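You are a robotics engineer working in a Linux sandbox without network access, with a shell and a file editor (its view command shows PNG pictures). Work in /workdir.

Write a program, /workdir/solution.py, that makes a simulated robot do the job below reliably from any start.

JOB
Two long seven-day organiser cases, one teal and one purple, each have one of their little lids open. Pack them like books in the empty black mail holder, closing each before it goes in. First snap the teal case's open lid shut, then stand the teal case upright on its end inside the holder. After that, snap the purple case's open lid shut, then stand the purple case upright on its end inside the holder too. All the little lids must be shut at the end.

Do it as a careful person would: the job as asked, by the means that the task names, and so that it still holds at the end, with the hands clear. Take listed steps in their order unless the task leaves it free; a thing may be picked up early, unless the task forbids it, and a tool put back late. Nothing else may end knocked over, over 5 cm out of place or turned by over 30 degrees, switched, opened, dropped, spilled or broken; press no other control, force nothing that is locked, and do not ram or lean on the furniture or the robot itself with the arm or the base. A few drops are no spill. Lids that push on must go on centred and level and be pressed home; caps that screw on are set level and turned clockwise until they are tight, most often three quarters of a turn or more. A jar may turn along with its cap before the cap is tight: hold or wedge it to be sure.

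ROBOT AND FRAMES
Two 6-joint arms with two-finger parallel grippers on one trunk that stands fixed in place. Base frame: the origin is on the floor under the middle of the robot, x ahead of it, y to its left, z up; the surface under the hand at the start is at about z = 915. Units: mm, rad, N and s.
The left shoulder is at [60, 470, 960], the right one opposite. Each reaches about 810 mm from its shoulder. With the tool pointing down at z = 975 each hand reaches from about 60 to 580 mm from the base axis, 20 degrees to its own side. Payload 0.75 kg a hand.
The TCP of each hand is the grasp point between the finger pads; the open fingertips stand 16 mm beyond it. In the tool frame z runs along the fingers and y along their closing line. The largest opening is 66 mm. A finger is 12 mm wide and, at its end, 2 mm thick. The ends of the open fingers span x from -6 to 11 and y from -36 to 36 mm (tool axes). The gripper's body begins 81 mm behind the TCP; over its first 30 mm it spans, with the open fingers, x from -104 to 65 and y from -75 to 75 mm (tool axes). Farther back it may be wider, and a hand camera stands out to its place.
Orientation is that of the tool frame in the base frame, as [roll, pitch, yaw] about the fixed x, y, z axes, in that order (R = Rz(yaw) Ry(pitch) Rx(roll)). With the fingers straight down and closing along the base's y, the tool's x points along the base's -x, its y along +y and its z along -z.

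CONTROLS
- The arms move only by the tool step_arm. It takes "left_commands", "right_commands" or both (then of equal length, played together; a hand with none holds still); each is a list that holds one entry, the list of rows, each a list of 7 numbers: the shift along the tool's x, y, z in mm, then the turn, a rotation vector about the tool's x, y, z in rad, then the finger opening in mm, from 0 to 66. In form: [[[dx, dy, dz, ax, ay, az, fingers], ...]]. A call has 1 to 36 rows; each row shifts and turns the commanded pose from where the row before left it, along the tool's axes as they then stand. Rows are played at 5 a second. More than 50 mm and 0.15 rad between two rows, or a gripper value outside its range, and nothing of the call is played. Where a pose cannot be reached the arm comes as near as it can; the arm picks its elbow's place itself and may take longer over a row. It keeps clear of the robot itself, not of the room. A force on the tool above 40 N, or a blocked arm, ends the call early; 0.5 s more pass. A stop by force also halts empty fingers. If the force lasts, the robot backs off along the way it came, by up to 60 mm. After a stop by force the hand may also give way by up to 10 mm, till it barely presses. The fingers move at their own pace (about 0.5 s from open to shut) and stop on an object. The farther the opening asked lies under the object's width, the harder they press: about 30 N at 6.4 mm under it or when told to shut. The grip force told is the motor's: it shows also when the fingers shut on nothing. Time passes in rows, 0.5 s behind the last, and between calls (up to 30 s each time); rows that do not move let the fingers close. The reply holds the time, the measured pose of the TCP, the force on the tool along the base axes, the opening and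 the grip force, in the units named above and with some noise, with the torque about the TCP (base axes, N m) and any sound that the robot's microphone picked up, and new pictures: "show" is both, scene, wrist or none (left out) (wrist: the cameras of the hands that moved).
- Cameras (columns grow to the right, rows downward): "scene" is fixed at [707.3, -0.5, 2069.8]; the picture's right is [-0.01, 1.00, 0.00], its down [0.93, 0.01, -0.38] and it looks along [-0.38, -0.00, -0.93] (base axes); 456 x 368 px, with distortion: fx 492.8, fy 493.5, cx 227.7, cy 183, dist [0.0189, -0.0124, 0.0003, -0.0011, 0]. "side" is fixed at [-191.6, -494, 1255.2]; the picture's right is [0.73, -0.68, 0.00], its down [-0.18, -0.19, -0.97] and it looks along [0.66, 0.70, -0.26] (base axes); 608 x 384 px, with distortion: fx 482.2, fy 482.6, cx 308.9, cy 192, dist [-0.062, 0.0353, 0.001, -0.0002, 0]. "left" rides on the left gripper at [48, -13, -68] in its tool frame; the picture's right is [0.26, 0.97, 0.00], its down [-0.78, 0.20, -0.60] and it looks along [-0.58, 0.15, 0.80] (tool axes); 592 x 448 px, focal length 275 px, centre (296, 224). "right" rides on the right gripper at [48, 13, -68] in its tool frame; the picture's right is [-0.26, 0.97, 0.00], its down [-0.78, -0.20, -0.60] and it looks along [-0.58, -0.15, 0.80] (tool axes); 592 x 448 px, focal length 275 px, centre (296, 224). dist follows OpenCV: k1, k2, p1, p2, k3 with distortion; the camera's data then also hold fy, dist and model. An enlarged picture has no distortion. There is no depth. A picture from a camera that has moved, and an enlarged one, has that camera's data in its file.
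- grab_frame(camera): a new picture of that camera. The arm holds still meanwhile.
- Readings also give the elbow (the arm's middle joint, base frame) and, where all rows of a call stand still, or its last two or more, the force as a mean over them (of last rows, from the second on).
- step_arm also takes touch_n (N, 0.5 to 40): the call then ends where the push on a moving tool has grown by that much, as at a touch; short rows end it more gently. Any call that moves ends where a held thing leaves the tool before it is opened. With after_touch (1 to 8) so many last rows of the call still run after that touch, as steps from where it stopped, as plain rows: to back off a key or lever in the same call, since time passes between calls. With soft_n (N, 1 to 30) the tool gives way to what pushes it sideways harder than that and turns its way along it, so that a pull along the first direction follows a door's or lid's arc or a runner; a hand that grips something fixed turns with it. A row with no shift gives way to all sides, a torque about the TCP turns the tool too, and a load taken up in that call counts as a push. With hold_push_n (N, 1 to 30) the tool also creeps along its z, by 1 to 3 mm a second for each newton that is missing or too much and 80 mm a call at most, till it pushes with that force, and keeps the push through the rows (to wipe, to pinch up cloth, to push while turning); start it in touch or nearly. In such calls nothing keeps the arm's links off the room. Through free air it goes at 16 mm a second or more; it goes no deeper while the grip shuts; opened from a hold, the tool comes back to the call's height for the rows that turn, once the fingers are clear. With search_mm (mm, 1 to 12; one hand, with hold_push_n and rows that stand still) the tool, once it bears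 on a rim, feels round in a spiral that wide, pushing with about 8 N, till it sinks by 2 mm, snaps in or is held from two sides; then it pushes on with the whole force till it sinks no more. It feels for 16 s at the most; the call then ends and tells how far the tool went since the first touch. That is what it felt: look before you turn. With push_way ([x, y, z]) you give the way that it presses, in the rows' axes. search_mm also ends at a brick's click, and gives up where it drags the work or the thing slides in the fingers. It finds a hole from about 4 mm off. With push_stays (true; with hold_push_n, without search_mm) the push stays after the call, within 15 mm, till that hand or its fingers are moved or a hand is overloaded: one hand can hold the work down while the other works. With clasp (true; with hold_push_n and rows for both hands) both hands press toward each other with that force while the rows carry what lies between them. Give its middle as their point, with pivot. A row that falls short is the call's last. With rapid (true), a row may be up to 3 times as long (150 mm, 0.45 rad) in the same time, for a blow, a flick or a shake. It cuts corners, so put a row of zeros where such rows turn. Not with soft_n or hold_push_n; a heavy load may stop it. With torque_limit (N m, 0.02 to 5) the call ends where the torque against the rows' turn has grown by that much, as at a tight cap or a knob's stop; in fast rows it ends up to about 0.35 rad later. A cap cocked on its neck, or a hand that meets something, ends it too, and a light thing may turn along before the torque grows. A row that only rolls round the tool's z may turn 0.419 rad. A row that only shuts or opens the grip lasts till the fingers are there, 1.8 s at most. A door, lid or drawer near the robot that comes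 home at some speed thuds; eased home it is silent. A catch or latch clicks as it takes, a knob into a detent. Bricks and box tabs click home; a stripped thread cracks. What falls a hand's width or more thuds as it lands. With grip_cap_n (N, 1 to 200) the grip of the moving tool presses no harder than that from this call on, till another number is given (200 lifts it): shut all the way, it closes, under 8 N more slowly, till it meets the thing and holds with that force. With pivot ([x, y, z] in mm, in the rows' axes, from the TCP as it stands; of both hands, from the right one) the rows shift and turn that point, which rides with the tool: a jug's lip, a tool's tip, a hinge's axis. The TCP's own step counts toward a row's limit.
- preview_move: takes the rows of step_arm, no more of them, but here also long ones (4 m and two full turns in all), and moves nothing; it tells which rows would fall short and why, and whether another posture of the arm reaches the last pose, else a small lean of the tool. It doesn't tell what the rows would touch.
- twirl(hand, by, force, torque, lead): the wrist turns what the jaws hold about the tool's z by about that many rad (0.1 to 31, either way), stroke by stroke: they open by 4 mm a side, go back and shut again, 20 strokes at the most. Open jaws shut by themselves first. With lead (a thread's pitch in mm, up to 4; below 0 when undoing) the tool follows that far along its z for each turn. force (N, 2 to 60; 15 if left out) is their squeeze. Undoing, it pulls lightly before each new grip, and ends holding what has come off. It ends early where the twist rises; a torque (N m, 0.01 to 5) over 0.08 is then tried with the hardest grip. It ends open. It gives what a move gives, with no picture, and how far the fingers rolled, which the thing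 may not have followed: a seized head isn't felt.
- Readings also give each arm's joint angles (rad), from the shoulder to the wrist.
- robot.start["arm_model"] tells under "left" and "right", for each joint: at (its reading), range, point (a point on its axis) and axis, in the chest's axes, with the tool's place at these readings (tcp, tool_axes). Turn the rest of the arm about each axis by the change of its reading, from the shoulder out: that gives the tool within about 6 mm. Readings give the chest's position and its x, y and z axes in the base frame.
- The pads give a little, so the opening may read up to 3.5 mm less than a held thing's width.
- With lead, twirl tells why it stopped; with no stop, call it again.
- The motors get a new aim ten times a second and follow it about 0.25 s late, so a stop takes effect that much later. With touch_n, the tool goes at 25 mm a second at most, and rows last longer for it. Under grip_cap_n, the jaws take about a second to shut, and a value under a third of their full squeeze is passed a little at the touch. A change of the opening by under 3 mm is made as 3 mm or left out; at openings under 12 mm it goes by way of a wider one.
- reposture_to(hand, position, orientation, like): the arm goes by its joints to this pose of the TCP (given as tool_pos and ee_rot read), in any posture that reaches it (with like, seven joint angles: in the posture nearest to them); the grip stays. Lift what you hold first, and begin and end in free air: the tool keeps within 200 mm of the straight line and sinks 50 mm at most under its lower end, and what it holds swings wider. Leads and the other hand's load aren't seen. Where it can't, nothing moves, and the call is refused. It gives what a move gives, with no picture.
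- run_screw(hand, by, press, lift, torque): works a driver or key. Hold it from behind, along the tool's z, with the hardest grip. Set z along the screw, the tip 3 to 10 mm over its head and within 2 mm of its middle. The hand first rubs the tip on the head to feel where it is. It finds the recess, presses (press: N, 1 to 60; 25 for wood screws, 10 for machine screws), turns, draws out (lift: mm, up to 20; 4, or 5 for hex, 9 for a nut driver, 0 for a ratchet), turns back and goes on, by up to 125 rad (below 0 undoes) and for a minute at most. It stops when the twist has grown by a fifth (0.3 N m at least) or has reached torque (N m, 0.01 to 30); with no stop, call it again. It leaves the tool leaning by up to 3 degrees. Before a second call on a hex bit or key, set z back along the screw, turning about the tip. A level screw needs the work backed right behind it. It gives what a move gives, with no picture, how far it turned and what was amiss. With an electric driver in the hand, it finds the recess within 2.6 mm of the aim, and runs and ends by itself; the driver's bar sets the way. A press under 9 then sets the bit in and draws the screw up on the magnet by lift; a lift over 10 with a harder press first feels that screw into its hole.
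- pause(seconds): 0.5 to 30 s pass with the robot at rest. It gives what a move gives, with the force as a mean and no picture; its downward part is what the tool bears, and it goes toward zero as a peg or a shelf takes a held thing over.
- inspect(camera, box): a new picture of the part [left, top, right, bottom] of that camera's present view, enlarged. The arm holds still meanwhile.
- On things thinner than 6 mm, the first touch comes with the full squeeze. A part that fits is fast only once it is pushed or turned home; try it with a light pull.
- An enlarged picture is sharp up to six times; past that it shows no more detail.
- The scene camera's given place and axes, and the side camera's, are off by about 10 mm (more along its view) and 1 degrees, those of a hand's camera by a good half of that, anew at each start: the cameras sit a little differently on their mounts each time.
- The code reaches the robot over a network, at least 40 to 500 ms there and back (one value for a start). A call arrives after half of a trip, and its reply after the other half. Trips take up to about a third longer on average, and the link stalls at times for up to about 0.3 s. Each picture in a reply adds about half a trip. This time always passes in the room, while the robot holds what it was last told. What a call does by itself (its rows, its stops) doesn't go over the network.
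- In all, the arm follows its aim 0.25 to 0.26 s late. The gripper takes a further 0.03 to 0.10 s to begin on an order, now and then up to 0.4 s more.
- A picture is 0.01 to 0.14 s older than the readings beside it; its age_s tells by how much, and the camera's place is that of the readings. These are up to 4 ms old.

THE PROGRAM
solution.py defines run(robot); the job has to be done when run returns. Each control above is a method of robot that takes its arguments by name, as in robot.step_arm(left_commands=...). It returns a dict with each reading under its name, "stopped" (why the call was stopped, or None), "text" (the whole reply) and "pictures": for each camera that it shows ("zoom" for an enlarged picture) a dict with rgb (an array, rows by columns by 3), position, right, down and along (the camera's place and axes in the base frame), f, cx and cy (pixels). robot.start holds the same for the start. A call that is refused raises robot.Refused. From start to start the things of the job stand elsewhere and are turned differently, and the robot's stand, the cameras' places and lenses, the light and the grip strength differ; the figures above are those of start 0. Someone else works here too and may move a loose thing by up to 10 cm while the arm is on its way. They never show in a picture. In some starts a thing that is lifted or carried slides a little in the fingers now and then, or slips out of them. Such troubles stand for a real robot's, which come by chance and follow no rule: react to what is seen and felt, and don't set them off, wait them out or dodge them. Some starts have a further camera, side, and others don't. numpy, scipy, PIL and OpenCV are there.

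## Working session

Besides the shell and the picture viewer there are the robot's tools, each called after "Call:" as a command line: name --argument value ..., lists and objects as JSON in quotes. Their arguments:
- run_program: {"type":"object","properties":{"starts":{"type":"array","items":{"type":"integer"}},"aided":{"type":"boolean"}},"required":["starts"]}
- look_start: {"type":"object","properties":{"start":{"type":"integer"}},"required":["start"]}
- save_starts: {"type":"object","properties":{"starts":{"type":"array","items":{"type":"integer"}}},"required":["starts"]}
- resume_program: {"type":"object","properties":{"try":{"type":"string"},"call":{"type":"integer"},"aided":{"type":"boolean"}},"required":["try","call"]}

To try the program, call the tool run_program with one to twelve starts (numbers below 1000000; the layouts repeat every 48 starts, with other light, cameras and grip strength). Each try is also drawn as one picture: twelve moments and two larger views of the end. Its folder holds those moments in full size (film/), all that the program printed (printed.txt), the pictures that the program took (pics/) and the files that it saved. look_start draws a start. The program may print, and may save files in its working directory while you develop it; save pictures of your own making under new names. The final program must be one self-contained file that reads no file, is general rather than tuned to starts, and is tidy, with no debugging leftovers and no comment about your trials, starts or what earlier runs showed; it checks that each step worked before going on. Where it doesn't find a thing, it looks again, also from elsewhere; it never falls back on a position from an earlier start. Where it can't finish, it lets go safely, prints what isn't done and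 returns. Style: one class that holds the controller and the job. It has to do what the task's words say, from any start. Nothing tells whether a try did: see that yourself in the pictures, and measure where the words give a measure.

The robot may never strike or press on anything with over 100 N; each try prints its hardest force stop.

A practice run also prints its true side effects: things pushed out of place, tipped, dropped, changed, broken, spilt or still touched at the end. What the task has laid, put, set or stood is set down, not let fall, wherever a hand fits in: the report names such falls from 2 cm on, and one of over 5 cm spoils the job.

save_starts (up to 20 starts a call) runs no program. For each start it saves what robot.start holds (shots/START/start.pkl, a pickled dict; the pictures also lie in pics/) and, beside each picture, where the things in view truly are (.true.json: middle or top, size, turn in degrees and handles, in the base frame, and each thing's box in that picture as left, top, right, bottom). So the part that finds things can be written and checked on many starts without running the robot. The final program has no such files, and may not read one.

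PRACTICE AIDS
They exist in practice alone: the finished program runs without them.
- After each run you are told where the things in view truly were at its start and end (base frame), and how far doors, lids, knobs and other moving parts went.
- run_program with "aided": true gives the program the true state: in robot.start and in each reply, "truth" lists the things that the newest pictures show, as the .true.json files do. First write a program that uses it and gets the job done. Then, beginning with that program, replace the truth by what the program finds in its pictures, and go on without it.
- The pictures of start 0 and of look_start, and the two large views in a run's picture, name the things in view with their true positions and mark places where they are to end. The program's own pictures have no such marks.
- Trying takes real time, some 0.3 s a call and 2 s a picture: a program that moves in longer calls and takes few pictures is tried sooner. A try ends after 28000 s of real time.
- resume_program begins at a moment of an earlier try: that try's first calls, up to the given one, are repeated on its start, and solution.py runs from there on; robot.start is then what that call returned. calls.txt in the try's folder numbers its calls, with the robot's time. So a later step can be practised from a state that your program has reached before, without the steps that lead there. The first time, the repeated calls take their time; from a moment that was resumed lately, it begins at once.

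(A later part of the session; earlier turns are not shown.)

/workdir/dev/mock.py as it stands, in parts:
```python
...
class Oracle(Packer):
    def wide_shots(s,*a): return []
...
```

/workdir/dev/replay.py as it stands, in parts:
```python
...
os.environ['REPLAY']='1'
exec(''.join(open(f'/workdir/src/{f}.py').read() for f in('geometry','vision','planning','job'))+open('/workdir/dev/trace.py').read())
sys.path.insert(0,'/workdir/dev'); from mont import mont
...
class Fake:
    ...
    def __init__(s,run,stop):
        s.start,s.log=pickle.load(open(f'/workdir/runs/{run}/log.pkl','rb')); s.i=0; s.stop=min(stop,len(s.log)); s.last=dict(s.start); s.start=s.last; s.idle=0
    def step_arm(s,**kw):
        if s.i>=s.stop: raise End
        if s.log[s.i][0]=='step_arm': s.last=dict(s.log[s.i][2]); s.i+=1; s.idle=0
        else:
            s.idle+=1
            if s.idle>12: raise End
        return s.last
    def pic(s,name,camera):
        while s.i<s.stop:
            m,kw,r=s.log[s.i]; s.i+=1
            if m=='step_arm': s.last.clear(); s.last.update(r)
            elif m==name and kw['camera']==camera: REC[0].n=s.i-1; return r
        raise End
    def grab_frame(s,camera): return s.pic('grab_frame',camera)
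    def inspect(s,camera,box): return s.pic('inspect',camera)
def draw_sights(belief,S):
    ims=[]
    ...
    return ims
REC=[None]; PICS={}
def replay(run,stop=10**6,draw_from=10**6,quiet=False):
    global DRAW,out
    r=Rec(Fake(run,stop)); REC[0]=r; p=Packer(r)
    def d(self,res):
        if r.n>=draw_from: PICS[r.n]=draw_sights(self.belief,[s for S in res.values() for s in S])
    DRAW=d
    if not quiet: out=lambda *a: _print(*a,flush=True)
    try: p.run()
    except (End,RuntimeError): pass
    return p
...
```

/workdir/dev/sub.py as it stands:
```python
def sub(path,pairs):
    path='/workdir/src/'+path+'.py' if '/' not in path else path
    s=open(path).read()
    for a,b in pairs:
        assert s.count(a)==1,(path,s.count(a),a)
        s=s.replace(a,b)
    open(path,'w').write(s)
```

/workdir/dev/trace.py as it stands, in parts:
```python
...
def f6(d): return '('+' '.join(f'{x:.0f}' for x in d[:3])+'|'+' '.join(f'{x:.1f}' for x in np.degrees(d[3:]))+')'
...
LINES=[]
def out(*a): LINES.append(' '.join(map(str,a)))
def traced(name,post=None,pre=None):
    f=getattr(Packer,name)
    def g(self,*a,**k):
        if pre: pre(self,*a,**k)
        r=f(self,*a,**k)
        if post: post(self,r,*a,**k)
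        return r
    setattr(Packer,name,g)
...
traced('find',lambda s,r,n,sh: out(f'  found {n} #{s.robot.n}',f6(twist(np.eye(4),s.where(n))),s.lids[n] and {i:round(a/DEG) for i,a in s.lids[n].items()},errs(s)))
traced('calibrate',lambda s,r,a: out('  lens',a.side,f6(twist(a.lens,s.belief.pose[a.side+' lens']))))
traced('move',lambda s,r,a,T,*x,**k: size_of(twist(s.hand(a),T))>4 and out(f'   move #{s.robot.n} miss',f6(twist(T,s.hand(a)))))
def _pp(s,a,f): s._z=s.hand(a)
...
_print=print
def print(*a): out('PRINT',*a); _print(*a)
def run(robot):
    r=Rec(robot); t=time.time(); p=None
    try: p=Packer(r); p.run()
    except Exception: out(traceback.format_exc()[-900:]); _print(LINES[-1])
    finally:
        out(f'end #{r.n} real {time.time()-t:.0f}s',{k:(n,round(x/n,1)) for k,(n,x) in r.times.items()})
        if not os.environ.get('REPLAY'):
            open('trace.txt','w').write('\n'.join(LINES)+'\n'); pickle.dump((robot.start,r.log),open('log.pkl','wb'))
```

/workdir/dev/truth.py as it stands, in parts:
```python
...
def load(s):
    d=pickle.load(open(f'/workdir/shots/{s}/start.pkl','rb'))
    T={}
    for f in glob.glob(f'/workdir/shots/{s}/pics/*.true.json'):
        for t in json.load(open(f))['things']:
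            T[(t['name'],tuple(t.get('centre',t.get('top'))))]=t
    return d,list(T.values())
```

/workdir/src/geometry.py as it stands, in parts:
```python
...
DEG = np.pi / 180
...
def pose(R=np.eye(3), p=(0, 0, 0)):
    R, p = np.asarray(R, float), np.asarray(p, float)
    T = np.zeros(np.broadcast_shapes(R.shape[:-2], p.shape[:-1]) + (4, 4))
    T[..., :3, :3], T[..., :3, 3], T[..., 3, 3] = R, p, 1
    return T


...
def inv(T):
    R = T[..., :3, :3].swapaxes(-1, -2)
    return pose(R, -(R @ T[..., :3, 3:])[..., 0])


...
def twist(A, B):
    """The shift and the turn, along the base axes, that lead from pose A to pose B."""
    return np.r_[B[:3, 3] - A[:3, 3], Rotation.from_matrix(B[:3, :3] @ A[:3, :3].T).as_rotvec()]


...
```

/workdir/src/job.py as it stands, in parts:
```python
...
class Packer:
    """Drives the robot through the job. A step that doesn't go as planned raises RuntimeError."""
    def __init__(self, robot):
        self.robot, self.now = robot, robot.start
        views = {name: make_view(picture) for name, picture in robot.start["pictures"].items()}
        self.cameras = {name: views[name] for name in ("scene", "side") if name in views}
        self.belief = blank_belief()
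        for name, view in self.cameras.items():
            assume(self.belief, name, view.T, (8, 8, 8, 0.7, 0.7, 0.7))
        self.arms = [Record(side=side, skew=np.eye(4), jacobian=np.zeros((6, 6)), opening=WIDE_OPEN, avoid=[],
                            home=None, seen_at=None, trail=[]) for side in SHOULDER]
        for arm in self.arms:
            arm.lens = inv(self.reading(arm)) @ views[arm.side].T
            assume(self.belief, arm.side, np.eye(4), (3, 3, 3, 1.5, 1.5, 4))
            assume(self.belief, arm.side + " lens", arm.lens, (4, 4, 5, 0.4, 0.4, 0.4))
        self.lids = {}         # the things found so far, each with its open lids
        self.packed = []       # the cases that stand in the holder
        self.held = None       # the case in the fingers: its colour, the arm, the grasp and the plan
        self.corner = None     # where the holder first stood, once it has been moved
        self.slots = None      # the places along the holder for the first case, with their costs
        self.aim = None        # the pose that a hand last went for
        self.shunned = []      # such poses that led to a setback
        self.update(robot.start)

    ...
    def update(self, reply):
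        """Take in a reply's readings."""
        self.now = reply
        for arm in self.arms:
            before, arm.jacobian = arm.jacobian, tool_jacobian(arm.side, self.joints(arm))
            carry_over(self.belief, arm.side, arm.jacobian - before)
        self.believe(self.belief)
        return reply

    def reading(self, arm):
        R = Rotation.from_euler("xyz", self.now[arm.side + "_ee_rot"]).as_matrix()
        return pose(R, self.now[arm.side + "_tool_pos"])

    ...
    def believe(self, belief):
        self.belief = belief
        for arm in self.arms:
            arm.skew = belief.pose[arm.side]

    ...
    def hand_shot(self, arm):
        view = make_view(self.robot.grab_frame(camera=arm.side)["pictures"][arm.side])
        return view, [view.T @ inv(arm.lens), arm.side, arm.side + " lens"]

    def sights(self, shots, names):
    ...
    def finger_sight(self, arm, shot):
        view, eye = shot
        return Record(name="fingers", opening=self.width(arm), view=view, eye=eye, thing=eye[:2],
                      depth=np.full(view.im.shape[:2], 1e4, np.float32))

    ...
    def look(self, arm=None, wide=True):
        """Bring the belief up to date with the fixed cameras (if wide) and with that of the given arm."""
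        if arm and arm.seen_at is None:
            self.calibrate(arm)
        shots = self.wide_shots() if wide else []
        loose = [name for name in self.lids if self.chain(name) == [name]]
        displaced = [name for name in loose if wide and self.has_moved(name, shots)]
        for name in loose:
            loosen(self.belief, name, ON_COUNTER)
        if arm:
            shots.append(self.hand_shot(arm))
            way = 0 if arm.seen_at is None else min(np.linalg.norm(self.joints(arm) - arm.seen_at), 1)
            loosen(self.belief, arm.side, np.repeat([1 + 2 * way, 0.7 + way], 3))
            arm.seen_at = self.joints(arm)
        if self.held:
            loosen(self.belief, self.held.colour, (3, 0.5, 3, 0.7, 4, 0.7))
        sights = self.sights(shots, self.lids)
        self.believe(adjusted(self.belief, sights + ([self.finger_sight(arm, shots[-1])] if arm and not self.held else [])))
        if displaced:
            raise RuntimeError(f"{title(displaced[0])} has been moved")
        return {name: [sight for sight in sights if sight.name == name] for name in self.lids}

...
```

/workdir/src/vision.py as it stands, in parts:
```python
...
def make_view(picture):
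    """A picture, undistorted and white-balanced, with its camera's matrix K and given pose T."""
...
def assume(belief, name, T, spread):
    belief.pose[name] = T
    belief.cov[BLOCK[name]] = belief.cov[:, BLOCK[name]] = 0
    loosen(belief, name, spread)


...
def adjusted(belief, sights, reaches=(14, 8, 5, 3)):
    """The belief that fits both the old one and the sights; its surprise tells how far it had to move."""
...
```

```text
truly, parts that move: wednesday lid turns from 0 (shut) to 110 (open) degrees: 70 at the start, 70 to 70 on the way, 70 at the end; spare friday lid turns from 0 (shut) to 110 (open) degrees: 70 at the start, 70 to 70 on the way, 70 at the end; tuesday lid turns from 0 (shut) to 110 (open) degrees: -0 at the start, -0 to -0 on the way, -0 at the end; monday lid turns from 0 (shut) to 110 (open) degrees: -0 at the start, -0 to -0 on the way, -0 at the end; thursday lid turns from 0 (shut) to 110 (open) degrees: -0 at the start, -0 to -0 on the way, -0 at the end; sunday lid turns from 0 (shut) to 110 (open) degrees: -0 at the start, -0 to -0 on the way, -0 at the end; friday lid turns from 0 (shut) to 110 (open) degrees: -0 at the start, -0 to -0 on the way, -0 at the end; saturday lid turns from 0 (shut) to 110 (open) degrees: -0 at the start, -0 to -0 on the way, -0 at the end
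~~~^^
  File "solution.py", line 1464, in run
    self.survey()
    ~~~~~~~~~~~^^
  File "solution.py", line 1524, in g
    r=f(self,*a,**k)
  File "solution.py", line 1223, in survey
    self.find("holder", self.wide_shots(300))
                        ~~~~~~~~~~~~~~~^^^^^
  File "solution.py", line 1120, in wide_shots
    view = make_view(self.update(self.robot.inspect(camera=camera, box=part))["pictures"]["zoom"])
                     ~~~~~~~~~~~^^^^^^^^^^^^^^^^^^^^^^^^^^^^^^^^^^^^^^^^^^^^^
  File "solution.py", line 1049, in update
    before, arm.jacobian = arm.jacobian, tool_jacobian(arm.side, self.joints(arm))
                                                                 ~~~~~~~~~~~^^^^^
  File "solution.py", line 1059, in joints
    return np.delete(self.now[arm.side + "_joint angles"], 2)
                     ~~~~~~~~^^^^^^^^^^^^^^^^^^^^^^^^^^^^
KeyError: 'left_joint angles'

start 122: the program ran to its end; ended at 7 s after 3 calls; force stops 0; side effects: none; picture: runs/011_start122/film.png
truly, at the start (base frame, mm): wednesday lid middle [412.0, 224.0, 971.0], turned to 70.0 degrees (shut 0.0, open 110.0); pill organiser middle [403.0, 233.0, 928.0], turned -135.0 degrees; mail holder top [286.0, 315.0, 919.0], turned 45.0 degrees; spare friday lid middle [476.0, 191.0, 971.0], turned to 70.0 degrees (shut 0.0, open 110.0); pill organiser middle [452.0, 127.0, 928.0], turned 59.0 degrees; mail holder middle [286.0, 315.0, 1040.0], turned 45.0 degrees; thursday lid middle [373.0, 215.0, 943.0], turned to -0.0 degrees (shut 0.0, open 110.0); friday lid middle [349.0, 191.0, 943.0], turned to -0.0 degrees (shut 0.0, open 110.0); tuesday lid middle [421.0, 263.0, 943.0], turned to -0.0 degrees (shut 0.0, open 110.0); saturday lid middle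 [325.0, 167.0, 943.0], turned to -0.0 degrees (shut 0.0, open 110.0); monday lid middle [445.0, 287.0, 943.0], turned to -0.0 degrees (shut 0.0, open 110.0); sunday lid middle [469.0, 311.0, 943.0], turned to -0.0 degrees (shut 0.0, open 110.0); spare saturday lid middle [512.0, 210.0, 943.0], turned to -0.0 degrees (shut 0.0, open 110.0); spare thursday lid middle [476.0, 151.0, 943.0], turned to -0.0 degrees (shut 0.0, open 110.0); spare wednesday lid middle [459.0, 122.0, 943.0], turned to -0.0 degrees (shut 0.0, open 110.0); spare tuesday lid middle [441.0, 93.0, 943.0], turned to -0.0 degrees (shut 0.0, open 110.0)
truly, at the end (base frame, mm): wednesday lid middle [412.0, 224.0, 971.0], turned to 70.0 degrees (shut 0.0, open 110.0); pill organiser middle [403.0, 233.0, 928.0], turned -135.0 degrees; mail holder top [286.0, 315.0, 919.0], turned 45.0 degrees; spare friday lid middle [476.0, 191.0, 971.0], turned to 70.0 degrees (shut 0.0, open 110.0); pill organiser middle [452.0, 127.0, 928.0], turned 59.0 degrees; mail holder middle [286.0, 315.0, 1040.0], turned 45.0 degrees; thursday lid middle [373.0, 215.0, 943.0], turned to -0.0 degrees (shut 0.0, open 110.0); friday lid middle [349.0, 191.0, 943.0], turned to -0.0 degrees (shut 0.0, open 110.0); tuesday lid middle [421.0, 263.0, 943.0], turned to -0.0 degrees (shut 0.0, open 110.0); saturday lid middle [325.0, 167.0, 943.0], turned to -0.0 degrees (shut 0.0, open 110.0); monday lid middle [445.0, 287.0, 943.0], turned to -0.0 degrees (shut 0.0, open 110.0); sunday lid middle [469.0, 311.0, 943.0], turned to -0.0 degrees (shut 0.0, open 110.0); spare saturday lid middle [512.0, 210.0, 943.0], turned to -0.0 degrees (shut 0.0, open 110.0); spare thursday lid middle [476.0, 151.0, 943.0], turned to -0.0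 degrees (shut 0.0, open 110.0); spare wednesday lid middle [459.0, 122.0, 943.0], turned to -0.0 degrees (shut 0.0, open 110.0); spare tuesday lid middle [441.0, 93.0, 943.0], turned to -0.0 degrees (shut 0.0, open 110.0)
truly, parts that move: wednesday lid turns from 0 (shut) to 110 (open) degrees: 70 at the start, 70 to 70 on the way, 70 at the end; spare friday lid turns from 0 (shut) to 110 (open) degrees: 70 at the start, 70 to 70 on the way, 70 at the end; thursday lid turns from 0 (shut) to 110 (open) degrees: -0 at the start, -0 to -0 on the way, -0 at the end; friday lid turns from 0 (shut) to 110 (open) degrees: -0 at the start, -0 to -0 on the way, -0 at the end; tuesday lid turns from 0 (shut) to 110 (open) degrees: -0 at the start, -0 to -0 on the way, -0 at the end; saturday lid turns from 0 (shut) to 110 (open) degrees: -0 at the start, -0 to -0 on the way, -0 at the end; monday lid turns from 0 (shut) to 110 (open) degrees: -0 at the start, -0 to -0 on the way, -0 at the end; sunday lid turns from 0 (shut) to 110 (open) degrees: -0 at the start, -0 to -0 on the way, -0 at the end
~~~^^
  File "solution.py", line 1464, in run
    self.survey()
    ~~~~~~~~~~~^^
  File "solution.py", line 1524, in g
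    r=f(self,*a,**k)
  File "solution.py", line 1223, in survey
    self.find("holder", self.wide_shots(300))
                        ~~~~~~~~~~~~~~~^^^^^
  File "solution.py", line 1120, in wide_shots
    view = make_view(self.update(self.robot.inspect(camera=camera, box=part))["pictures"]["zoom"])
                     ~~~~~~~~~~~^^^^^^^^^^^^^^^^^^^^^^^^^^^^^^^^^^^^^^^^^^^^^
  File "solution.py", line 1049, in update
    before, arm.jacobian = arm.jacobian, tool_jacobian(arm.side, self.joints(arm))
                                                                 ~~~~~~~~~~~^^^^^
  File "solution.py", line 1059, in joints
    return np.delete(self.now[arm.side + "_joint angles"], 2)
                     ~~~~~~~~^^^^^^^^^^^^^^^^^^^^^^^^^^^^
KeyError: 'left_joint angles'

start 101: the program ran to its end; ended at 8 s after 3 calls; force stops 0; side effects: none; picture: runs/011_start101/film.png
truly, at the start (base frame, mm): wednesday lid middle [432.0, 162.0, 971.0], turned to 70.0 degrees (shut 0.0, open 110.0); pill organiser middle [421.0, 168.0, 928.0], turned -118.0 degrees; mail holder top [286.0, 244.0, 919.0], turned 45.0 degrees; spare friday lid middle [487.0, 49.0, 971.0], turned to 70.0 degrees (shut 0.0, open 110.0); pill organiser middle [517.0, 111.0, 928.0], turned -126.0 degrees; mail holder middle [286.0, 244.0, 1040.0], turned 45.0 degrees; tuesday lid middle [430.0, 201.0, 943.0], turned to -0.0 degrees (shut 0.0, open 110.0); monday lid middle [446.0, 231.0, 943.0], turned to -0.0 degrees (shut 0.0, open 110.0); thursday lid middle [397.0, 142.0, 943.0], turned to -0.0 degrees (shut 0.0, open 110.0); sunday lid middle [462.0, 261.0, 943.0], turned to -0.0 degrees (shut 0.0, open 110.0); friday lid middle [381.0, 112.0, 943.0], turned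 to -0.0 degrees (shut 0.0, open 110.0); saturday lid middle [365.0, 82.0, 943.0], turned to -0.0 degrees (shut 0.0, open 110.0); spare wednesday lid middle [510.0, 116.0, 943.0], turned to -0.0 degrees (shut 0.0, open 110.0); spare tuesday lid middle [530.0, 143.0, 943.0], turned to -0.0 degrees (shut 0.0, open 110.0); spare thursday lid middle [490.0, 88.0, 943.0], turned to -0.0 degrees (shut 0.0, open 110.0); spare monday lid middle [550.0, 171.0, 943.0], turned to -0.0 degrees (shut 0.0, open 110.0)
truly, at the end (base frame, mm): wednesday lid middle [432.0, 162.0, 971.0], turned to 70.0 degrees (shut 0.0, open 110.0); pill organiser middle [421.0, 168.0, 928.0], turned -118.0 degrees; mail holder top [286.0, 244.0, 919.0], turned 45.0 degrees; spare friday lid middle [487.0, 49.0, 971.0], turned to 70.0 degrees (shut 0.0, open 110.0); pill organiser middle [517.0, 111.0, 928.0], turned -126.0 degrees; mail holder middle [286.0, 244.0, 1040.0], turned 45.0 degrees; tuesday lid middle [430.0, 201.0, 943.0], turned to -0.0 degrees (shut 0.0, open 110.0); monday lid middle [446.0, 231.0, 943.0], turned to -0.0 degrees (shut 0.0, open 110.0); thursday lid middle [397.0, 142.0, 943.0], turned to -0.0 degrees (shut 0.0, open 110.0); sunday lid middle [462.0, 261.0, 943.0], turned to -0.0 degrees (shut 0.0, open 110.0); friday lid middle [381.0, 112.0, 943.0], turned to -0.0 degrees (shut 0.0, open 110.0); saturday lid middle [365.0, 82.0, 943.0], turned to -0.0 degrees (shut 0.0, open 110.0); spare wednesday lid middle [510.0, 116.0, 943.0], turned to -0.0 degrees (shut 0.0, open 110.0); spare tuesday lid middle [530.0, 143.0, 943.0], turned to -0.0 degrees (shut 0.0, open 110.0); spare thursday lid middle [490.0, 88.0, 943.0], turned to -0.0 degrees (shut 0.0, open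 110.0); spare monday lid middle [550.0, 171.0, 943.0], turned to -0.0 degrees (shut 0.0, open 110.0)
truly, parts that move: wednesday lid turns from 0 (shut) to 110 (open) degrees: 70 at the start, 70 to 70 on the way, 70 at the end; spare friday lid turns from 0 (shut) to 110 (open) degrees: 70 at the start, 70 to 70 on the way, 70 at the end; tuesday lid turns from 0 (shut) to 110 (open) degrees: -0 at the start, -0 to -0 on the way, -0 at the end; monday lid turns from 0 (shut) to 110 (open) degrees: -0 at the start, -0 to -0 on the way, -0 at the end; thursday lid turns from 0 (shut) to 110 (open) degrees: -0 at the start, -0 to -0 on the way, -0 at the end; sunday lid turns from 0 (shut) to 110 (open) degrees: -0 at the start, -0 to -0 on the way, -0 at the end; friday lid turns from 0 (shut) to 110 (open) degrees: -0 at the start, -0 to -0 on the way, -0 at the end; saturday lid turns from 0 (shut) to 110 (open) degrees: -0 at the start, -0 to -0 on the way, -0 at the end
~~~^^
  File "solution.py", line 1464, in run
    self.survey()
    ~~~~~~~~~~~^^
  File "solution.py", line 1524, in g
    r=f(self,*a,**k)
  File "solution.py", line 1223, in survey
    self.find("holder", self.wide_shots(300))
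                        ~~~~~~~~~~~~~~~^^^^^
  File "solution.py", line 1120, in wide_shots
    view = make_view(self.update(self.robot.inspect(camera=camera, box=part))["pictures"]["zoom"])
                     ~~~~~~~~~~~^^^^^^^^^^^^^^^^^^^^^^^^^^^^^^^^^^^^^^^^^^^^^
  File "solution.py", line 1049, in update
    before, arm.jacobian = arm.jacobian, tool_jacobian(arm.side, self.joints(arm))
                                                                 ~~~~~~~~~~~^^^^^
  File "solution.py", line 1059, in joints
    return np.delete(self.now[arm.side + "_joint angles"], 2)
                     ~~~~~~~~^^^^^^^^^^^^^^^^^^^^^^^^^^^^
KeyError: 'left_joint angles'

start 136: the program ran to its end; ended at 7 s after 3 calls; force stops 0; side effects: none; picture: runs/011_start136/film.png
truly, at the start (base frame, mm): wednesday lid middle [305.0, 273.0, 971.0], turned to 70.0 degrees (shut 0.0, open 110.0); pill organiser middle [315.0, 266.0, 928.0], turned 55.0 degrees; mail holder top [216.0, 315.0, 919.0], turned 45.0 degrees; spare friday lid middle [396.0, 168.0, 971.0], turned to 70.0 degrees (shut 0.0, open 110.0); pill organiser middle [443.0, 218.0, 928.0], turned -144.0 degrees; saturday lid middle [381.0, 345.0, 943.0], turned to -0.0 degrees (shut 0.0, open 110.0); friday lid middle [361.0, 317.0, 943.0], turned to -0.0 degrees (shut 0.0, open 110.0); mail holder middle [216.0, 315.0, 1040.0], turned 45.0 degrees; thursday lid middle [342.0, 289.0, 943.0], turned to -0.0 degrees (shut 0.0, open 110.0); supper plan note middle [456.0, 612.0, 1100.0], turned -45.0 degrees; pizza magnet middle [592.0, 472.0, 1105.0], turned -45.0 degrees; tuesday lid middle [303.0, 233.0, 943.0], turned to -0.0 degrees (shut 0.0, open 110.0); lawn magnet middle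 [589.0, 476.0, 1025.0], turned -45.0 degrees; spare tuesday lid middle [466.0, 245.0, 943.0], turned to -0.0 degrees (shut 0.0, open 110.0); spare monday lid middle [493.0, 265.0, 943.0], turned to -0.0 degrees (shut 0.0, open 110.0); spare wednesday lid middle [439.0, 225.0, 943.0], turned to -0.0 degrees (shut 0.0, open 110.0)
truly, at the end (base frame, mm): wednesday lid middle [305.0, 273.0, 971.0], turned to 70.0 degrees (shut 0.0, open 110.0); pill organiser middle [315.0, 266.0, 928.0], turned 55.0 degrees; mail holder top [216.0, 315.0, 919.0], turned 45.0 degrees; spare friday lid middle [396.0, 168.0, 971.0], turned to 70.0 degrees (shut 0.0, open 110.0); pill organiser middle [443.0, 218.0, 928.0], turned -144.0 degrees; saturday lid middle [381.0, 345.0, 943.0], turned to -0.0 degrees (shut 0.0, open 110.0); friday lid middle [361.0, 317.0, 943.0], turned to -0.0 degrees (shut 0.0, open 110.0); mail holder middle [216.0, 315.0, 1040.0], turned 45.0 degrees; thursday lid middle [342.0, 289.0, 943.0], turned to -0.0 degrees (shut 0.0, open 110.0); supper plan note middle [456.0, 612.0, 1100.0], turned -45.0 degrees; pizza magnet middle [592.0, 472.0, 1105.0], turned -45.0 degrees; tuesday lid middle [303.0, 233.0, 943.0], turned to -0.0 degrees (shut 0.0, open 110.0); lawn magnet middle [589.0, 476.0, 1025.0], turned -45.0 degrees; spare tuesday lid middle [466.0, 245.0, 943.0], turned to -0.0 degrees (shut 0.0, open 110.0); spare monday lid middle [493.0, 265.0, 943.0], turned to -0.0 degrees (shut 0.0, open 110.0); spare wednesday lid middle [439.0, 225.0, 943.0], turned to -0.0 degrees (shut 0.0, open 110.0)
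truly, parts that move: wednesday lid turns from 0 (shut) to 110 (open) degrees: 70 at the start, 70 to 70 on the way, 70 at the end; spare friday lid turns from 0 (shut) to 110 (open) degrees: 70 at the start, 70 to 70 on the way, 70 at the end; saturday lid turns from 0 (shut) to 110 (open) degrees: -0 at the start, -0 to -0 on the way, -0 at the end; friday lid turns from 0 (shut) to 110 (open) degrees: -0 at the start, -0 to -0 on the way, -0 at the end; thursday lid turns from 0 (shut) to 110 (open) degrees: -0 at the start, -0 to -0 on the way, -0 at the end; tuesday lid turns from 0 (shut) to 110 (open) degrees: -0 at the start, -0 to -0 on the way, -0 at the end; spare tuesday lid turns from 0 (shut) to 110 (open) degrees: -0 at the start, -0 to -0 on the way, -0 at the end; spare monday lid turns from 0 (shut) to 110 (open) degrees: -0 at the start, -0 to -0 on the way, -0 at the end
~~~^^
  File "solution.py", line 1464, in run
    self.survey()
    ~~~~~~~~~~~^^
  File "solution.py", line 1524, in g
    r=f(self,*a,**k)
  File "solution.py", line 1223, in survey
    self.find("holder", self.wide_shots(300))
                        ~~~~~~~~~~~~~~~^^^^^
  File "solution.py", line 1120, in wide_shots
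    view = make_view(self.update(self.robot.inspect(camera=camera, box=part))["pictures"]["zoom"])
                     ~~~~~~~~~~~^^^^^^^^^^^^^^^^^^^^^^^^^^^^^^^^^^^^^^^^^^^^^
  File "solution.py", line 1049, in update
    before, arm.jacobian = arm.jacobian, tool_jacobian(arm.side, self.joints(arm))
                                                                 ~~~~~~~~~~~^^^^^
  File "solution.py", line 1059, in joints
    return np.delete(self.now[arm.side + "_joint angles"], 2)
                     ~~~~~~~~^^^^^^^^^^^^^^^^^^^^^^^^^^^^
KeyError: 'left_joint angles'

start 98: the simulator could not run this start; take another

start 115: the program ran to its end; ended at 6 s after 3 calls; force stops 0; side effects: none; picture: runs/011_start115/film.png
truly, at the start (base frame, mm): wednesday lid middle [323.0, 209.0, 971.0], turned to 70.0 degrees (shut 0.0, open 110.0); pill organiser middle [332.0, 201.0, 928.0], turned 51.0 degrees; mail holder top [216.0, 244.0, 919.0], turned 45.0 degrees; spare friday lid middle [445.0, 126.0, 971.0], turned to 70.0 degrees (shut 0.0, open 110.0); pill organiser middle [390.0, 84.0, 928.0], turned 26.0 degrees; mail holder middle [216.0, 244.0, 1040.0], turned 45.0 degrees; thursday lid middle [360.0, 222.0, 943.0], turned to -0.0 degrees (shut 0.0, open 110.0); friday lid middle [382.0, 248.0, 943.0], turned to -0.0 degrees (shut 0.0, open 110.0); saturday lid middle [403.0, 275.0, 943.0], turned to -0.0 degrees (shut 0.0, open 110.0); tuesday lid middle [317.0, 169.0, 943.0], turned to -0.0 degrees (shut 0.0, open 110.0); monday lid middle [296.0, 143.0, 943.0], turned to -0.0 degrees (shut 0.0, open 110.0); sunday lid middle [274.0, 117.0, 943.0], turned to -0.0 degrees (shut 0.0, open 110.0); leaf magnet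 middle [453.0, 538.0, 1213.0], turned -45.0 degrees; plumber magnet middle [596.0, 398.0, 1185.0], turned -45.0 degrees; supper plan note middle [456.0, 541.0, 1100.0], turned -45.0 degrees; spare thursday lid middle [424.0, 92.0, 943.0], turned to -0.0 degrees (shut 0.0, open 110.0)
truly, at the end (base frame, mm): wednesday lid middle [323.0, 209.0, 971.0], turned to 70.0 degrees (shut 0.0, open 110.0); pill organiser middle [332.0, 201.0, 928.0], turned 51.0 degrees; mail holder top [216.0, 244.0, 919.0], turned 45.0 degrees; spare friday lid middle [445.0, 126.0, 971.0], turned to 70.0 degrees (shut 0.0, open 110.0); pill organiser middle [390.0, 84.0, 928.0], turned 26.0 degrees; mail holder middle [216.0, 244.0, 1040.0], turned 45.0 degrees; thursday lid middle [360.0, 222.0, 943.0], turned to -0.0 degrees (shut 0.0, open 110.0); friday lid middle [382.0, 248.0, 943.0], turned to -0.0 degrees (shut 0.0, open 110.0); saturday lid middle [403.0, 275.0, 943.0], turned to -0.0 degrees (shut 0.0, open 110.0); tuesday lid middle [317.0, 169.0, 943.0], turned to -0.0 degrees (shut 0.0, open 110.0); monday lid middle [296.0, 143.0, 943.0], turned to -0.0 degrees (shut 0.0, open 110.0); sunday lid middle [274.0, 117.0, 943.0], turned to -0.0 degrees (shut 0.0, open 110.0); leaf magnet middle [453.0, 538.0, 1213.0], turned -45.0 degrees; plumber magnet middle [596.0, 398.0, 1185.0], turned -45.0 degrees; supper plan note middle [456.0, 541.0, 1100.0], turned -45.0 degrees; spare thursday lid middle [424.0, 92.0, 943.0], turned to -0.0 degrees (shut 0.0, open 110.0)
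truly, parts that move: wednesday lid turns from 0 (shut) to 110 (open) degrees: 70 at the start, 70 to 70 on the way, 70 at the end; spare friday lid turns from 0 (shut) to 110 (open) degrees: 70 at the start, 70 to 70 on the way, 70 at the end; thursday lid turns from 0 (shut) to 110 (open) degrees: -0 at the start, -0 to -0 on the way, -0 at the end; friday lid turns from 0 (shut) to 110 (open) degrees: -0 at the start, -0 to -0 on the way, -0 at the end; saturday lid turns from 0 (shut) to 110 (open) degrees: -0 at the start, -0 to -0 on the way, -0 at the end; tuesday lid turns from 0 (shut) to 110 (open) degrees: -0 at the start, -0 to -0 on the way, -0 at the end; monday lid turns from 0 (shut) to 110 (open) degrees: -0 at the start, -0 to -0 on the way, -0 at the end; sunday lid turns from 0 (shut) to 110 (open) degrees: -0 at the start, -0 to -0 on the way, -0 at the end
~~~^^
  File "solution.py", line 1464, in run
    self.survey()
    ~~~~~~~~~~~^^
  File "solution.py", line 1524, in g
    r=f(self,*a,**k)
  File "solution.py", line 1223, in survey
    self.find("holder", self.wide_shots(300))
                        ~~~~~~~~~~~~~~~^^^^^
  File "solution.py", line 1120, in wide_shots
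    view = make_view(self.update(self.robot.inspect(camera=camera, box=part))["pictures"]["zoom"])
                     ~~~~~~~~~~~^^^^^^^^^^^^^^^^^^^^^^^^^^^^^^^^^^^^^^^^^^^^^
  File "solution.py", line 1049, in update
    before, arm.jacobian = arm.jacobian, tool_jacobian(arm.side, self.joints(arm))
                                                                 ~~~~~~~~~~~^^^^^
  File "solution.py", line 1059, in joints
    return np.delete(self.now[arm.side + "_joint angles"], 2)
                     ~~~~~~~~^^^^^^^^^^^^^^^^^^^^^^^^^^^^
KeyError: 'left_joint angles'

start 103: the program ran to its end; ended at 7 s after 3 calls; force stops 0; side effects: none; picture: runs/011_start103/film.png
truly, at the start (base frame, mm): wednesday lid middle [512.0, -22.0, 971.0], turned to 70.0 degrees (shut 0.0, open 110.0); pill organiser middle [514.0, -34.0, 928.0], turned 8.0 degrees; mail holder top [475.0, 120.0, 919.0], turned 0.0 degrees; spare friday lid middle [569.0, -107.0, 971.0], turned to 70.0 degrees (shut 0.0, open 110.0); pill organiser middle [501.0, -118.0, 928.0], turned -1.0 degrees; spare sunday lid middle [399.0, -124.0, 943.0], turned to -0.0 degrees (shut 0.0, open 110.0); mail holder middle [475.0, 120.0, 1040.0], turned 0.0 degrees; sunday lid middle [414.0, -57.0, 943.0], turned to -0.0 degrees (shut 0.0, open 110.0); spare monday lid middle [433.0, -125.0, 943.0], turned to -0.0 degrees (shut 0.0, open 110.0); monday lid middle [448.0, -52.0, 943.0], turned to -0.0 degrees (shut 0.0, open 110.0); spare tuesday lid middle [467.0, -126.0, 943.0], turned to -0.0 degrees (shut 0.0, open 110.0); tuesday lid middle [481.0, -47.0, 943.0], turned to -0.0 degrees (shut 0.0, open 110.0); spare wednesday lid middle [501.0, -126.0, 943.0], turned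 to -0.0 degrees (shut 0.0, open 110.0); sun lotion tube middle [505.0, -265.0, 965.0], turned -155.0 degrees; spare thursday lid middle [535.0, -127.0, 943.0], turned to -0.0 degrees (shut 0.0, open 110.0); thursday lid middle [549.0, -38.0, 943.0], turned to -0.0 degrees (shut 0.0, open 110.0)
truly, at the end (base frame, mm): wednesday lid middle [512.0, -22.0, 971.0], turned to 70.0 degrees (shut 0.0, open 110.0); pill organiser middle [514.0, -34.0, 928.0], turned 8.0 degrees; mail holder top [475.0, 120.0, 919.0], turned 0.0 degrees; spare friday lid middle [569.0, -107.0, 971.0], turned to 70.0 degrees (shut 0.0, open 110.0); pill organiser middle [501.0, -118.0, 928.0], turned -1.0 degrees; spare sunday lid middle [399.0, -124.0, 943.0], turned to -0.0 degrees (shut 0.0, open 110.0); mail holder middle [475.0, 120.0, 1040.0], turned 0.0 degrees; sunday lid middle [414.0, -57.0, 943.0], turned to -0.0 degrees (shut 0.0, open 110.0); spare monday lid middle [433.0, -125.0, 943.0], turned to -0.0 degrees (shut 0.0, open 110.0); monday lid middle [448.0, -52.0, 943.0], turned to -0.0 degrees (shut 0.0, open 110.0); spare tuesday lid middle [467.0, -126.0, 943.0], turned to -0.0 degrees (shut 0.0, open 110.0); tuesday lid middle [481.0, -47.0, 943.0], turned to -0.0 degrees (shut 0.0, open 110.0); spare wednesday lid middle [501.0, -126.0, 943.0], turned to -0.0 degrees (shut 0.0, open 110.0); sun lotion tube middle [505.0, -265.0, 965.0], turned -155.0 degrees; spare thursday lid middle [535.0, -127.0, 943.0], turned to -0.0 degrees (shut 0.0, open 110.0); thursday lid middle [549.0, -38.0, 943.0], turned to -0.0 degrees (shut 0.0, open 110.0)
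truly, parts that move: wednesday lid turns from 0 (shut) to 110 (open) degrees: 70 at the start, 70 to 70 on the way, 70 at the end; spare friday lid turns from 0 (shut) to 110 (open) degrees: 70 at the start, 70 to 70 on the way, 70 at the end; spare sunday lid turns from 0 (shut) to 110 (open) degrees: -0 at the start, -0 to -0 on the way, -0 at the end; sunday lid turns from 0 (shut) to 110 (open) degrees: -0 at the start, -0 to -0 on the way, -0 at the end; spare monday lid turns from 0 (shut) to 110 (open) degrees: -0 at the start, -0 to -0 on the way, -0 at the end; monday lid turns from 0 (shut) to 110 (open) degrees: -0 at the start, -0 to -0 on the way, -0 at the end; spare tuesday lid turns from 0 (shut) to 110 (open) degrees: -0 at the start, -0 to -0 on the way, -0 at the end; tuesday lid turns from 0 (shut) to 110 (open) degrees: -0 at the start, -0 to -0 on the way, -0 at the end
~~~^^
  File "solution.py", line 1464, in run
    self.survey()
    ~~~~~~~~~~~^^
  File "solution.py", line 1524, in g
    r=f(self,*a,**k)
  File "solution.py", line 1223, in survey
    self.find("holder", self.wide_shots(300))
                        ~~~~~~~~~~~~~~~^^^^^
  File "solution.py", line 1120, in wide_shots
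    view = make_view(self.update(self.robot.inspect(camera=camera, box=part))["pictures"]["zoom"])
                     ~~~~~~~~~~~^^^^^^^^^^^^^^^^^^^^^^^^^^^^^^^^^^^^^^^^^^^^^
  File "solution.py", line 1049, in update
    before, arm.jacobian = arm.jacobian, tool_jacobian(arm.side, self.joints(arm))
                                                                 ~~~~~~~~~~~^^^^^
  File "solution.py", line 1059, in joints
    return np.delete(self.now[arm.side + "_joint angles"], 2)
                     ~~~~~~~~^^^^^^^^^^^^^^^^^^^^^^^^^^^^
KeyError: 'left_joint angles'

start 123: the simulator could not run this start; take another

start 100: the program ran to its end; ended at 7 s after 3 calls; force stops 0; side effects: none; picture: runs/011_start100/film.png
truly, at the start (base frame, mm): wednesday lid middle [397.0, 42.0, 971.0], turned to 70.0 degrees (shut 0.0, open 110.0); pill organiser middle [402.0, 31.0, 928.0], turned 24.0 degrees; mail holder top [425.0, 170.0, 919.0], turned 0.0 degrees; spare friday lid middle [382.0, -93.0, 971.0], turned to 70.0 degrees (shut 0.0, open 110.0); pill organiser middle [450.0, -80.0, 928.0], turned 180.0 degrees; spare saturday lid middle [348.0, -72.0, 943.0], turned to -0.0 degrees (shut 0.0, open 110.0); sunday lid middle [312.0, -19.0, 943.0], turned to -0.0 degrees (shut 0.0, open 110.0); monday lid middle [343.0, -5.0, 943.0], turned to -0.0 degrees (shut 0.0, open 110.0); mail holder middle [425.0, 170.0, 1040.0], turned 0.0 degrees; spare thursday lid middle [416.0, -72.0, 943.0], turned to -0.0 degrees (shut 0.0, open 110.0); tuesday lid middle [374.0, 9.0, 943.0], turned to -0.0 degrees (shut 0.0, open 110.0); spare wednesday lid middle [450.0, -72.0, 943.0], turned to -0.0 degrees (shut 0.0, open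 110.0); sun lotion tube middle [455.0, -215.0, 965.0], turned -155.0 degrees; thursday lid middle [436.0, 37.0, 943.0], turned to -0.0 degrees (shut 0.0, open 110.0); spare tuesday lid middle [484.0, -72.0, 943.0], turned to -0.0 degrees (shut 0.0, open 110.0); friday lid middle [467.0, 51.0, 943.0], turned to -0.0 degrees (shut 0.0, open 110.0)
truly, at the end (base frame, mm): wednesday lid middle [397.0, 42.0, 971.0], turned to 70.0 degrees (shut 0.0, open 110.0); pill organiser middle [402.0, 31.0, 928.0], turned 24.0 degrees; mail holder top [425.0, 170.0, 919.0], turned 0.0 degrees; spare friday lid middle [382.0, -93.0, 971.0], turned to 70.0 degrees (shut 0.0, open 110.0); pill organiser middle [450.0, -80.0, 928.0], turned 180.0 degrees; spare saturday lid middle [348.0, -72.0, 943.0], turned to -0.0 degrees (shut 0.0, open 110.0); sunday lid middle [312.0, -19.0, 943.0], turned to -0.0 degrees (shut 0.0, open 110.0); monday lid middle [343.0, -5.0, 943.0], turned to -0.0 degrees (shut 0.0, open 110.0); mail holder middle [425.0, 170.0, 1040.0], turned 0.0 degrees; spare thursday lid middle [416.0, -72.0, 943.0], turned to -0.0 degrees (shut 0.0, open 110.0); tuesday lid middle [374.0, 9.0, 943.0], turned to -0.0 degrees (shut 0.0, open 110.0); spare wednesday lid middle [450.0, -72.0, 943.0], turned to -0.0 degrees (shut 0.0, open 110.0); sun lotion tube middle [455.0, -215.0, 965.0], turned -155.0 degrees; thursday lid middle [436.0, 37.0, 943.0], turned to -0.0 degrees (shut 0.0, open 110.0); spare tuesday lid middle [484.0, -72.0, 943.0], turned to -0.0 degrees (shut 0.0, open 110.0); friday lid middle [467.0, 51.0, 943.0], turned to -0.0 degrees (shut 0.0, open 110.0)
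truly, parts that move: wednesday lid turns from 0 (shut) to 110 (open) degrees: 70 at the start, 70 to 70 on the way, 70 at the end; spare friday lid turns from 0 (shut) to 110 (open) degrees: 70 at the start, 70 to 70 on the way, 70 at the end; spare saturday lid turns from 0 (shut) to 110 (open) degrees: -0 at the start, -0 to -0 on the way, -0 at the end; sunday lid turns from 0 (shut) to 110 (open) degrees: -0 at the start, -0 to -0 on the way, -0 at the end; monday lid turns from 0 (shut) to 110 (open) degrees: -0 at the start, -0 to -0 on the way, -0 at the end; spare thursday lid turns from 0 (shut) to 110 (open) degrees: -0 at the start, -0 to -0 on the way, -0 at the end; tuesday lid turns from 0 (shut) to 110 (open) degrees: -0 at the start, -0 to -0 on the way, -0 at the end; spare wednesday lid turns from 0 (shut) to 110 (open) degrees: -0 at the start, -0 to -0 on the way, -0 at the end
~~~^^
  File "solution.py", line 1464, in run
    self.survey()
    ~~~~~~~~~~~^^
  File "solution.py", line 1524, in g
    r=f(self,*a,**k)
  File "solution.py", line 1223, in survey
    self.find("holder", self.wide_shots(300))
                        ~~~~~~~~~~~~~~~^^^^^
  File "solution.py", line 1120, in wide_shots
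    view = make_view(self.update(self.robot.inspect(camera=camera, box=part))["pictures"]["zoom"])
                     ~~~~~~~~~~~^^^^^^^^^^^^^^^^^^^^^^^^^^^^^^^^^^^^^^^^^^^^^
  File "solution.py", line 1049, in update
    before, arm.jacobian = arm.jacobian, tool_jacobian(arm.side, self.joints(arm))
                                                                 ~~~~~~~~~~~^^^^^
  File "solution.py", line 1059, in joints
    return np.delete(self.now[arm.side + "_joint angles"], 2)
                     ~~~~~~~~^^^^^^^^^^^^^^^^^^^^^^^^^^^^
KeyError: 'left_joint angles'

start 99: the program ran to its end; ended at 7 s after 3 calls; force stops 0; side effects: none; picture: runs/011_start99/film.png
truly, at the start (base frame, mm): wednesday lid middle [522.0, -87.0, 971.0], turned to 70.0 degrees (shut 0.0, open 110.0); pill organiser middle [523.0, -74.0, 928.0], turned 175.0 degrees; mail holder top [375.0, 19.0, 919.0], turned 0.0 degrees; spare friday lid middle [311.0, -250.0, 971.0], turned to 70.0 degrees (shut 0.0, open 110.0); pill organiser middle [376.0, -225.0, 928.0], turned -170.0 degrees; mail holder middle [375.0, 19.0, 1040.0], turned 0.0 degrees; craft glue bottle middle [455.0, -450.0, 990.0], turned 180.0 degrees; sun lotion tube middle [405.0, -365.0, 965.0], turned -155.0 degrees; hand cream tube middle [470.0, -345.0, 982.0], turned -165.0 degrees; saturday lid middle [422.0, -57.0, 943.0], turned to -0.0 degrees (shut 0.0, open 110.0); supplement bottle middle [580.0, -465.0, 970.0], turned 180.0 degrees; powder jar middle [605.0, -375.0, 982.0], turned -120.0 degrees; spare wednesday lid middle [374.0, -217.0, 943.0], turned to -0.0 degrees (shut 0.0, open 110.0); spare thursday lid middle [341.0, -223.0, 943.0], turned to -0.0 degrees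 (shut 0.0, open 110.0); spare tuesday lid middle [408.0, -211.0, 943.0], turned to -0.0 degrees (shut 0.0, open 110.0); friday lid middle [456.0, -60.0, 943.0], turned to -0.0 degrees (shut 0.0, open 110.0)
truly, at the end (base frame, mm): wednesday lid middle [522.0, -87.0, 971.0], turned to 70.0 degrees (shut 0.0, open 110.0); pill organiser middle [523.0, -74.0, 928.0], turned 175.0 degrees; mail holder top [375.0, 19.0, 919.0], turned 0.0 degrees; spare friday lid middle [311.0, -250.0, 971.0], turned to 70.0 degrees (shut 0.0, open 110.0); pill organiser middle [376.0, -225.0, 928.0], turned -170.0 degrees; mail holder middle [375.0, 19.0, 1040.0], turned 0.0 degrees; craft glue bottle middle [455.0, -450.0, 990.0], turned 180.0 degrees; sun lotion tube middle [405.0, -365.0, 965.0], turned -155.0 degrees; hand cream tube middle [470.0, -345.0, 982.0], turned -165.0 degrees; saturday lid middle [422.0, -57.0, 943.0], turned to -0.0 degrees (shut 0.0, open 110.0); supplement bottle middle [580.0, -465.0, 970.0], turned 180.0 degrees; powder jar middle [605.0, -375.0, 982.0], turned -120.0 degrees; spare wednesday lid middle [374.0, -217.0, 943.0], turned to -0.0 degrees (shut 0.0, open 110.0); spare thursday lid middle [341.0, -223.0, 943.0], turned to -0.0 degrees (shut 0.0, open 110.0); spare tuesday lid middle [408.0, -211.0, 943.0], turned to -0.0 degrees (shut 0.0, open 110.0); friday lid middle [456.0, -60.0, 943.0], turned to -0.0 degrees (shut 0.0, open 110.0)
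truly, parts that move: wednesday lid turns from 0 (shut) to 110 (open) degrees: 70 at the start, 70 to 70 on the way, 70 at the end; spare friday lid turns from 0 (shut) to 110 (open) degrees: 70 at the start, 70 to 70 on the way, 70 at the end; saturday lid turns from 0 (shut) to 110 (open) degrees: -0 at the start, -0 to -0 on the way, -0 at the end; spare wednesday lid turns from 0 (shut) to 110 (open) degrees: -0 at the start, -0 to -0 on the way, -0 at the end; spare thursday lid turns from 0 (shut) to 110 (open) degrees: -0 at the start, -0 to -0 on the way, -0 at the end; spare tuesday lid turns from 0 (shut) to 110 (open) degrees: -0 at the start, -0 to -0 on the way, -0 at the end; friday lid turns from 0 (shut) to 110 (open) degrees: -0 at the start, -0 to -0 on the way, -0 at the end
~~~^^
  File "solution.py", line 1464, in run
    self.survey()
    ~~~~~~~~~~~^^
  File "solution.py", line 1524, in g
    r=f(self,*a,**k)
  File "solution.py", line 1223, in survey
    self.find("holder", self.wide_shots(300))
                        ~~~~~~~~~~~~~~~^^^^^
  File "solution.py", line 1120, in wide_shots
    view = make_view(self.update(self.robot.inspect(camera=camera, box=part))["pictures"]["zoom"])
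                     ~~~~~~~~~~~^^^^^^^^^^^^^^^^^^^^^^^^^^^^^^^^^^^^^^^^^^^^^
  File "solution.py", line 1049, in update
    before, arm.jacobian = arm.jacobian, tool_jacobian(arm.side, self.joints(arm))
                                                                 ~~~~~~~~~~~^^^^^
  File "solution.py", line 1059, in joints
    return np.delete(self.now[arm.side + "_joint angles"], 2)
                     ~~~~~~~~^^^^^^^^^^^^^^^^^^^^^^^^^^^^
KeyError: 'left_joint angles'
```

```bash
cd /workdir; python - <<'E'
import pickle,numpy as np
exec(open('/workdir/src/geometry.py').read())
np.set_printoptions(suppress=True,linewidth=200,precision=1)
for run in('010_start7','009_start22'):
    s,log=pickle.load(open(f'/workdir/runs/{run}/log.pkl','rb'))
    rd=lambda r,side: pose(Rotation.from_euler('xyz',r[side+'_ee_rot']).as_matrix(),r[side+'_tool_pos'])
    cam=lambda p: pose(np.c_[p['right'],p['down'],p['along']],p['position'])
    lens=inv(rd(s,'right'))@cam(s['pictures']['right']); last=s; D=[]
    for i,(m,kw,r) in enumerate(log):
        if m=='step_arm': last=r
        elif kw['camera']=='right':
            T=rd(last,'right'); d=twist(np.eye(4),inv(T)@cam(r['pictures']['right'])@inv(lens)); D.append(np.r_[d[:3],d[3:]/DEG])
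    print(lens[:3,3]); print(np.array(D).T)
E
grep -v "^[0-9]* 2 " /tmp/mockall.out | cut -c1-200; grep -c "^[0-9]* 2 " /tmp/mockall.out; grep "'" /tmp/mockall.out | grep "^[0-9]* 2 " | cut -c1-160
```

```text
[ 47.5  13.7 -67.2]
[[ 1.2  1.3  1.4  1.8  1.1  1.6  1.   0.5  0.3 -0.7  1.   0.8  0.1 -0.1 -0.1]
 [-0.8 -0.5 -0.8 -1.1 -0.8 -0.2 -0.  -0.1  0.2 -0.  -0.2 -0.1 -2.2 -2.4 -2.4]
 [-0.1 -0.1  0.4  0.5 -0.2  0.2 -0.9 -0.   0.1 -1.9  1.3 -0.5  0.5  0.2 -0.4]
 [ 0.   0.   0.1  0.2  0.1  0.1  0.   0.1 -0.1 -0.1  0.1  0.   0.1  0.1  0.2]
 [-0.  -0.  -0.   0.  -0.  -0.  -0.1 -0.  -0.1 -0.3 -0.  -0.  -0.2 -0.2 -0.1]
 [ 0.   0.1  0.  -0.   0.   0.1  0.1  0.   0.1  0.1 -0.   0.1  0.   0.   0. ]]
[ 46.5  13.1 -67. ]
[[ 1.8  1.9  1.9  2.1  2.3 -0.2 -0.3 -0.2  0.2 -0.9 -0.3 -0.8  0.3  0.3  0.1 -0.   1.2  1.9  2.1  1.4  1.7  1.8  2.5  1.3  1.6]
 [-0.9 -1.2 -1.  -0.8 -1.1  0.3  0.4  0.3  0.5  0.8  0.5  0.2  0.5  0.5  0.3  0.7 -0.6 -0.9 -1.  -1.2 -1.3 -0.9 -1.6 -1.3 -1.3]
 [ 0.3  0.3  0.6  0.3  0.1  0.3  0.4 -0.4 -0.  -0.4 -0.3 -0.1 -0.9  0.3  0.9  0.   1.5  0.6  0.1  0.5 -0.1  0.3  0.5  0.3  0.2]
 [-0.1 -0.1 -0.1 -0.1 -0.  -0.  -0.  -0.1  0.1  0.  -0.   0.1  0.1 -0.   0.  -0.1 -0.1 -0.  -0.1 -0.1 -0.1 -0.1  0.   0.  -0.1]
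 [ 0.   0.1  0.   0.1  0.  -0.1 -0.1 -0.  -0.  -0.1 -0.   0.  -0.  -0.1 -0.1 -0.1  0.1  0.1  0.1 -0.1 -0.1 -0.2  0.2 -0.1 -0. ]
 [ 0.   0.   0.1 -0.  -0.1  0.  -0.1  0.  -0.1  0.   0.1  0.1 -0.   0.   0.   0.1  0.1 -0.   0.  -0.1 -0.  -0.  -0.1 -0.  -0. ]]
0
```

```bash
cd /workdir; python - <<'E'
import sys; sys.path.insert(0,'dev')
from sub import sub
sub('job',[
('''make_view(self.update(self.robot.inspect(camera=camera, box=part))["pictures"]["zoom"])''','''make_view(self.robot.inspect(camera=camera, box=part)["pictures"]["zoom"])'''),
('''        self.believe(self.belief)
        return reply
''','''        self.believe(self.belief)
'''),
('''        return view, [view.T @ inv(arm.lens), arm.side, arm.side + " lens"]''','''        return view, [self.reading(arm), arm.side, arm.side + " lens"]'''),
('''            arm.lens = inv(self.reading(arm)) @ views[arm.side].T
''',''),
('''assume(self.belief, arm.side + " lens", arm.lens, (4''','''assume(self.belief, arm.side + " lens", inv(self.reading(arm)) @ views[arm.side].T, (4'''),
('''        shots = self.wide_shots() if wide else []
        loose =''','''        close, shots = [self.hand_shot(arm)] if arm else [], self.wide_shots() if wide else []
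        loose ='''),
('''            shots.append(self.hand_shot(arm))
''',''),
('''        sights = self.sights(shots, self.lids)
        self.believe(adjusted(self.belief, sights + ([self.finger_sight(arm, shots[-1])] if arm and not self.held else [])))
''','''        sights = self.sights(shots + close, self.lids)
        fingers = [self.finger_sight(arm, shot) for shot in close if not self.held]
        self.believe(adjusted(self.belief, sights + fingers))
'''),
])
sub('dev/trace.py',[("traced('calibrate',lambda s,r,a: out('  lens',a.side,f6(twist(a.lens,s.belief.pose[a.side+' lens']))))\n",""),
("out(traceback.format_exc()[-900:]); _print(LINES[-1])","out(traceback.format_exc()[-1500:]); _print(LINES[-1][-100:])")])
# replay: pictures of one look may come in any order
sub('dev/replay.py',[('''        while s.i<s.stop:
            m,kw,r=s.log[s.i]; s.i+=1
            if m=='step_arm': s.last.clear(); s.last.update(r)
            elif m==name and kw['camera']==camera: REC[0].n=s.i-1; return r
''','''        while s.i<s.stop:
            j=s.i
            while j<len(s.log) and s.log[j][0]!='step_arm':
                if j not in s.used and s.log[j][0]==name and s.log[j][1]['camera']==camera: s.used.add(j); REC[0].n=j; return s.log[j][2]
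                j+=1
            if j>=s.stop: break
            s.i=j+1; s.last.clear(); s.last.update(s.log[j][2]); P[0].update(s.last)
'''),
("s.idle=0\n    def step_arm(s,**kw):\n","s.idle=0; s.used=set()\n    def step_arm(s,**kw):\n        while s.i in s.used: s.i+=1\n"),
("REC=[None];","REC=[None]; P=[None];"),("p=Packer(r)\n","p=P[0]=Packer(r)\n")])
E
sleep 200; cat /tmp/mockall.out | grep -v "{} $" | cut -c1-200;  grep -c "^[0-9]* 2 " /tmp/mockall.out
```

```text
0
```

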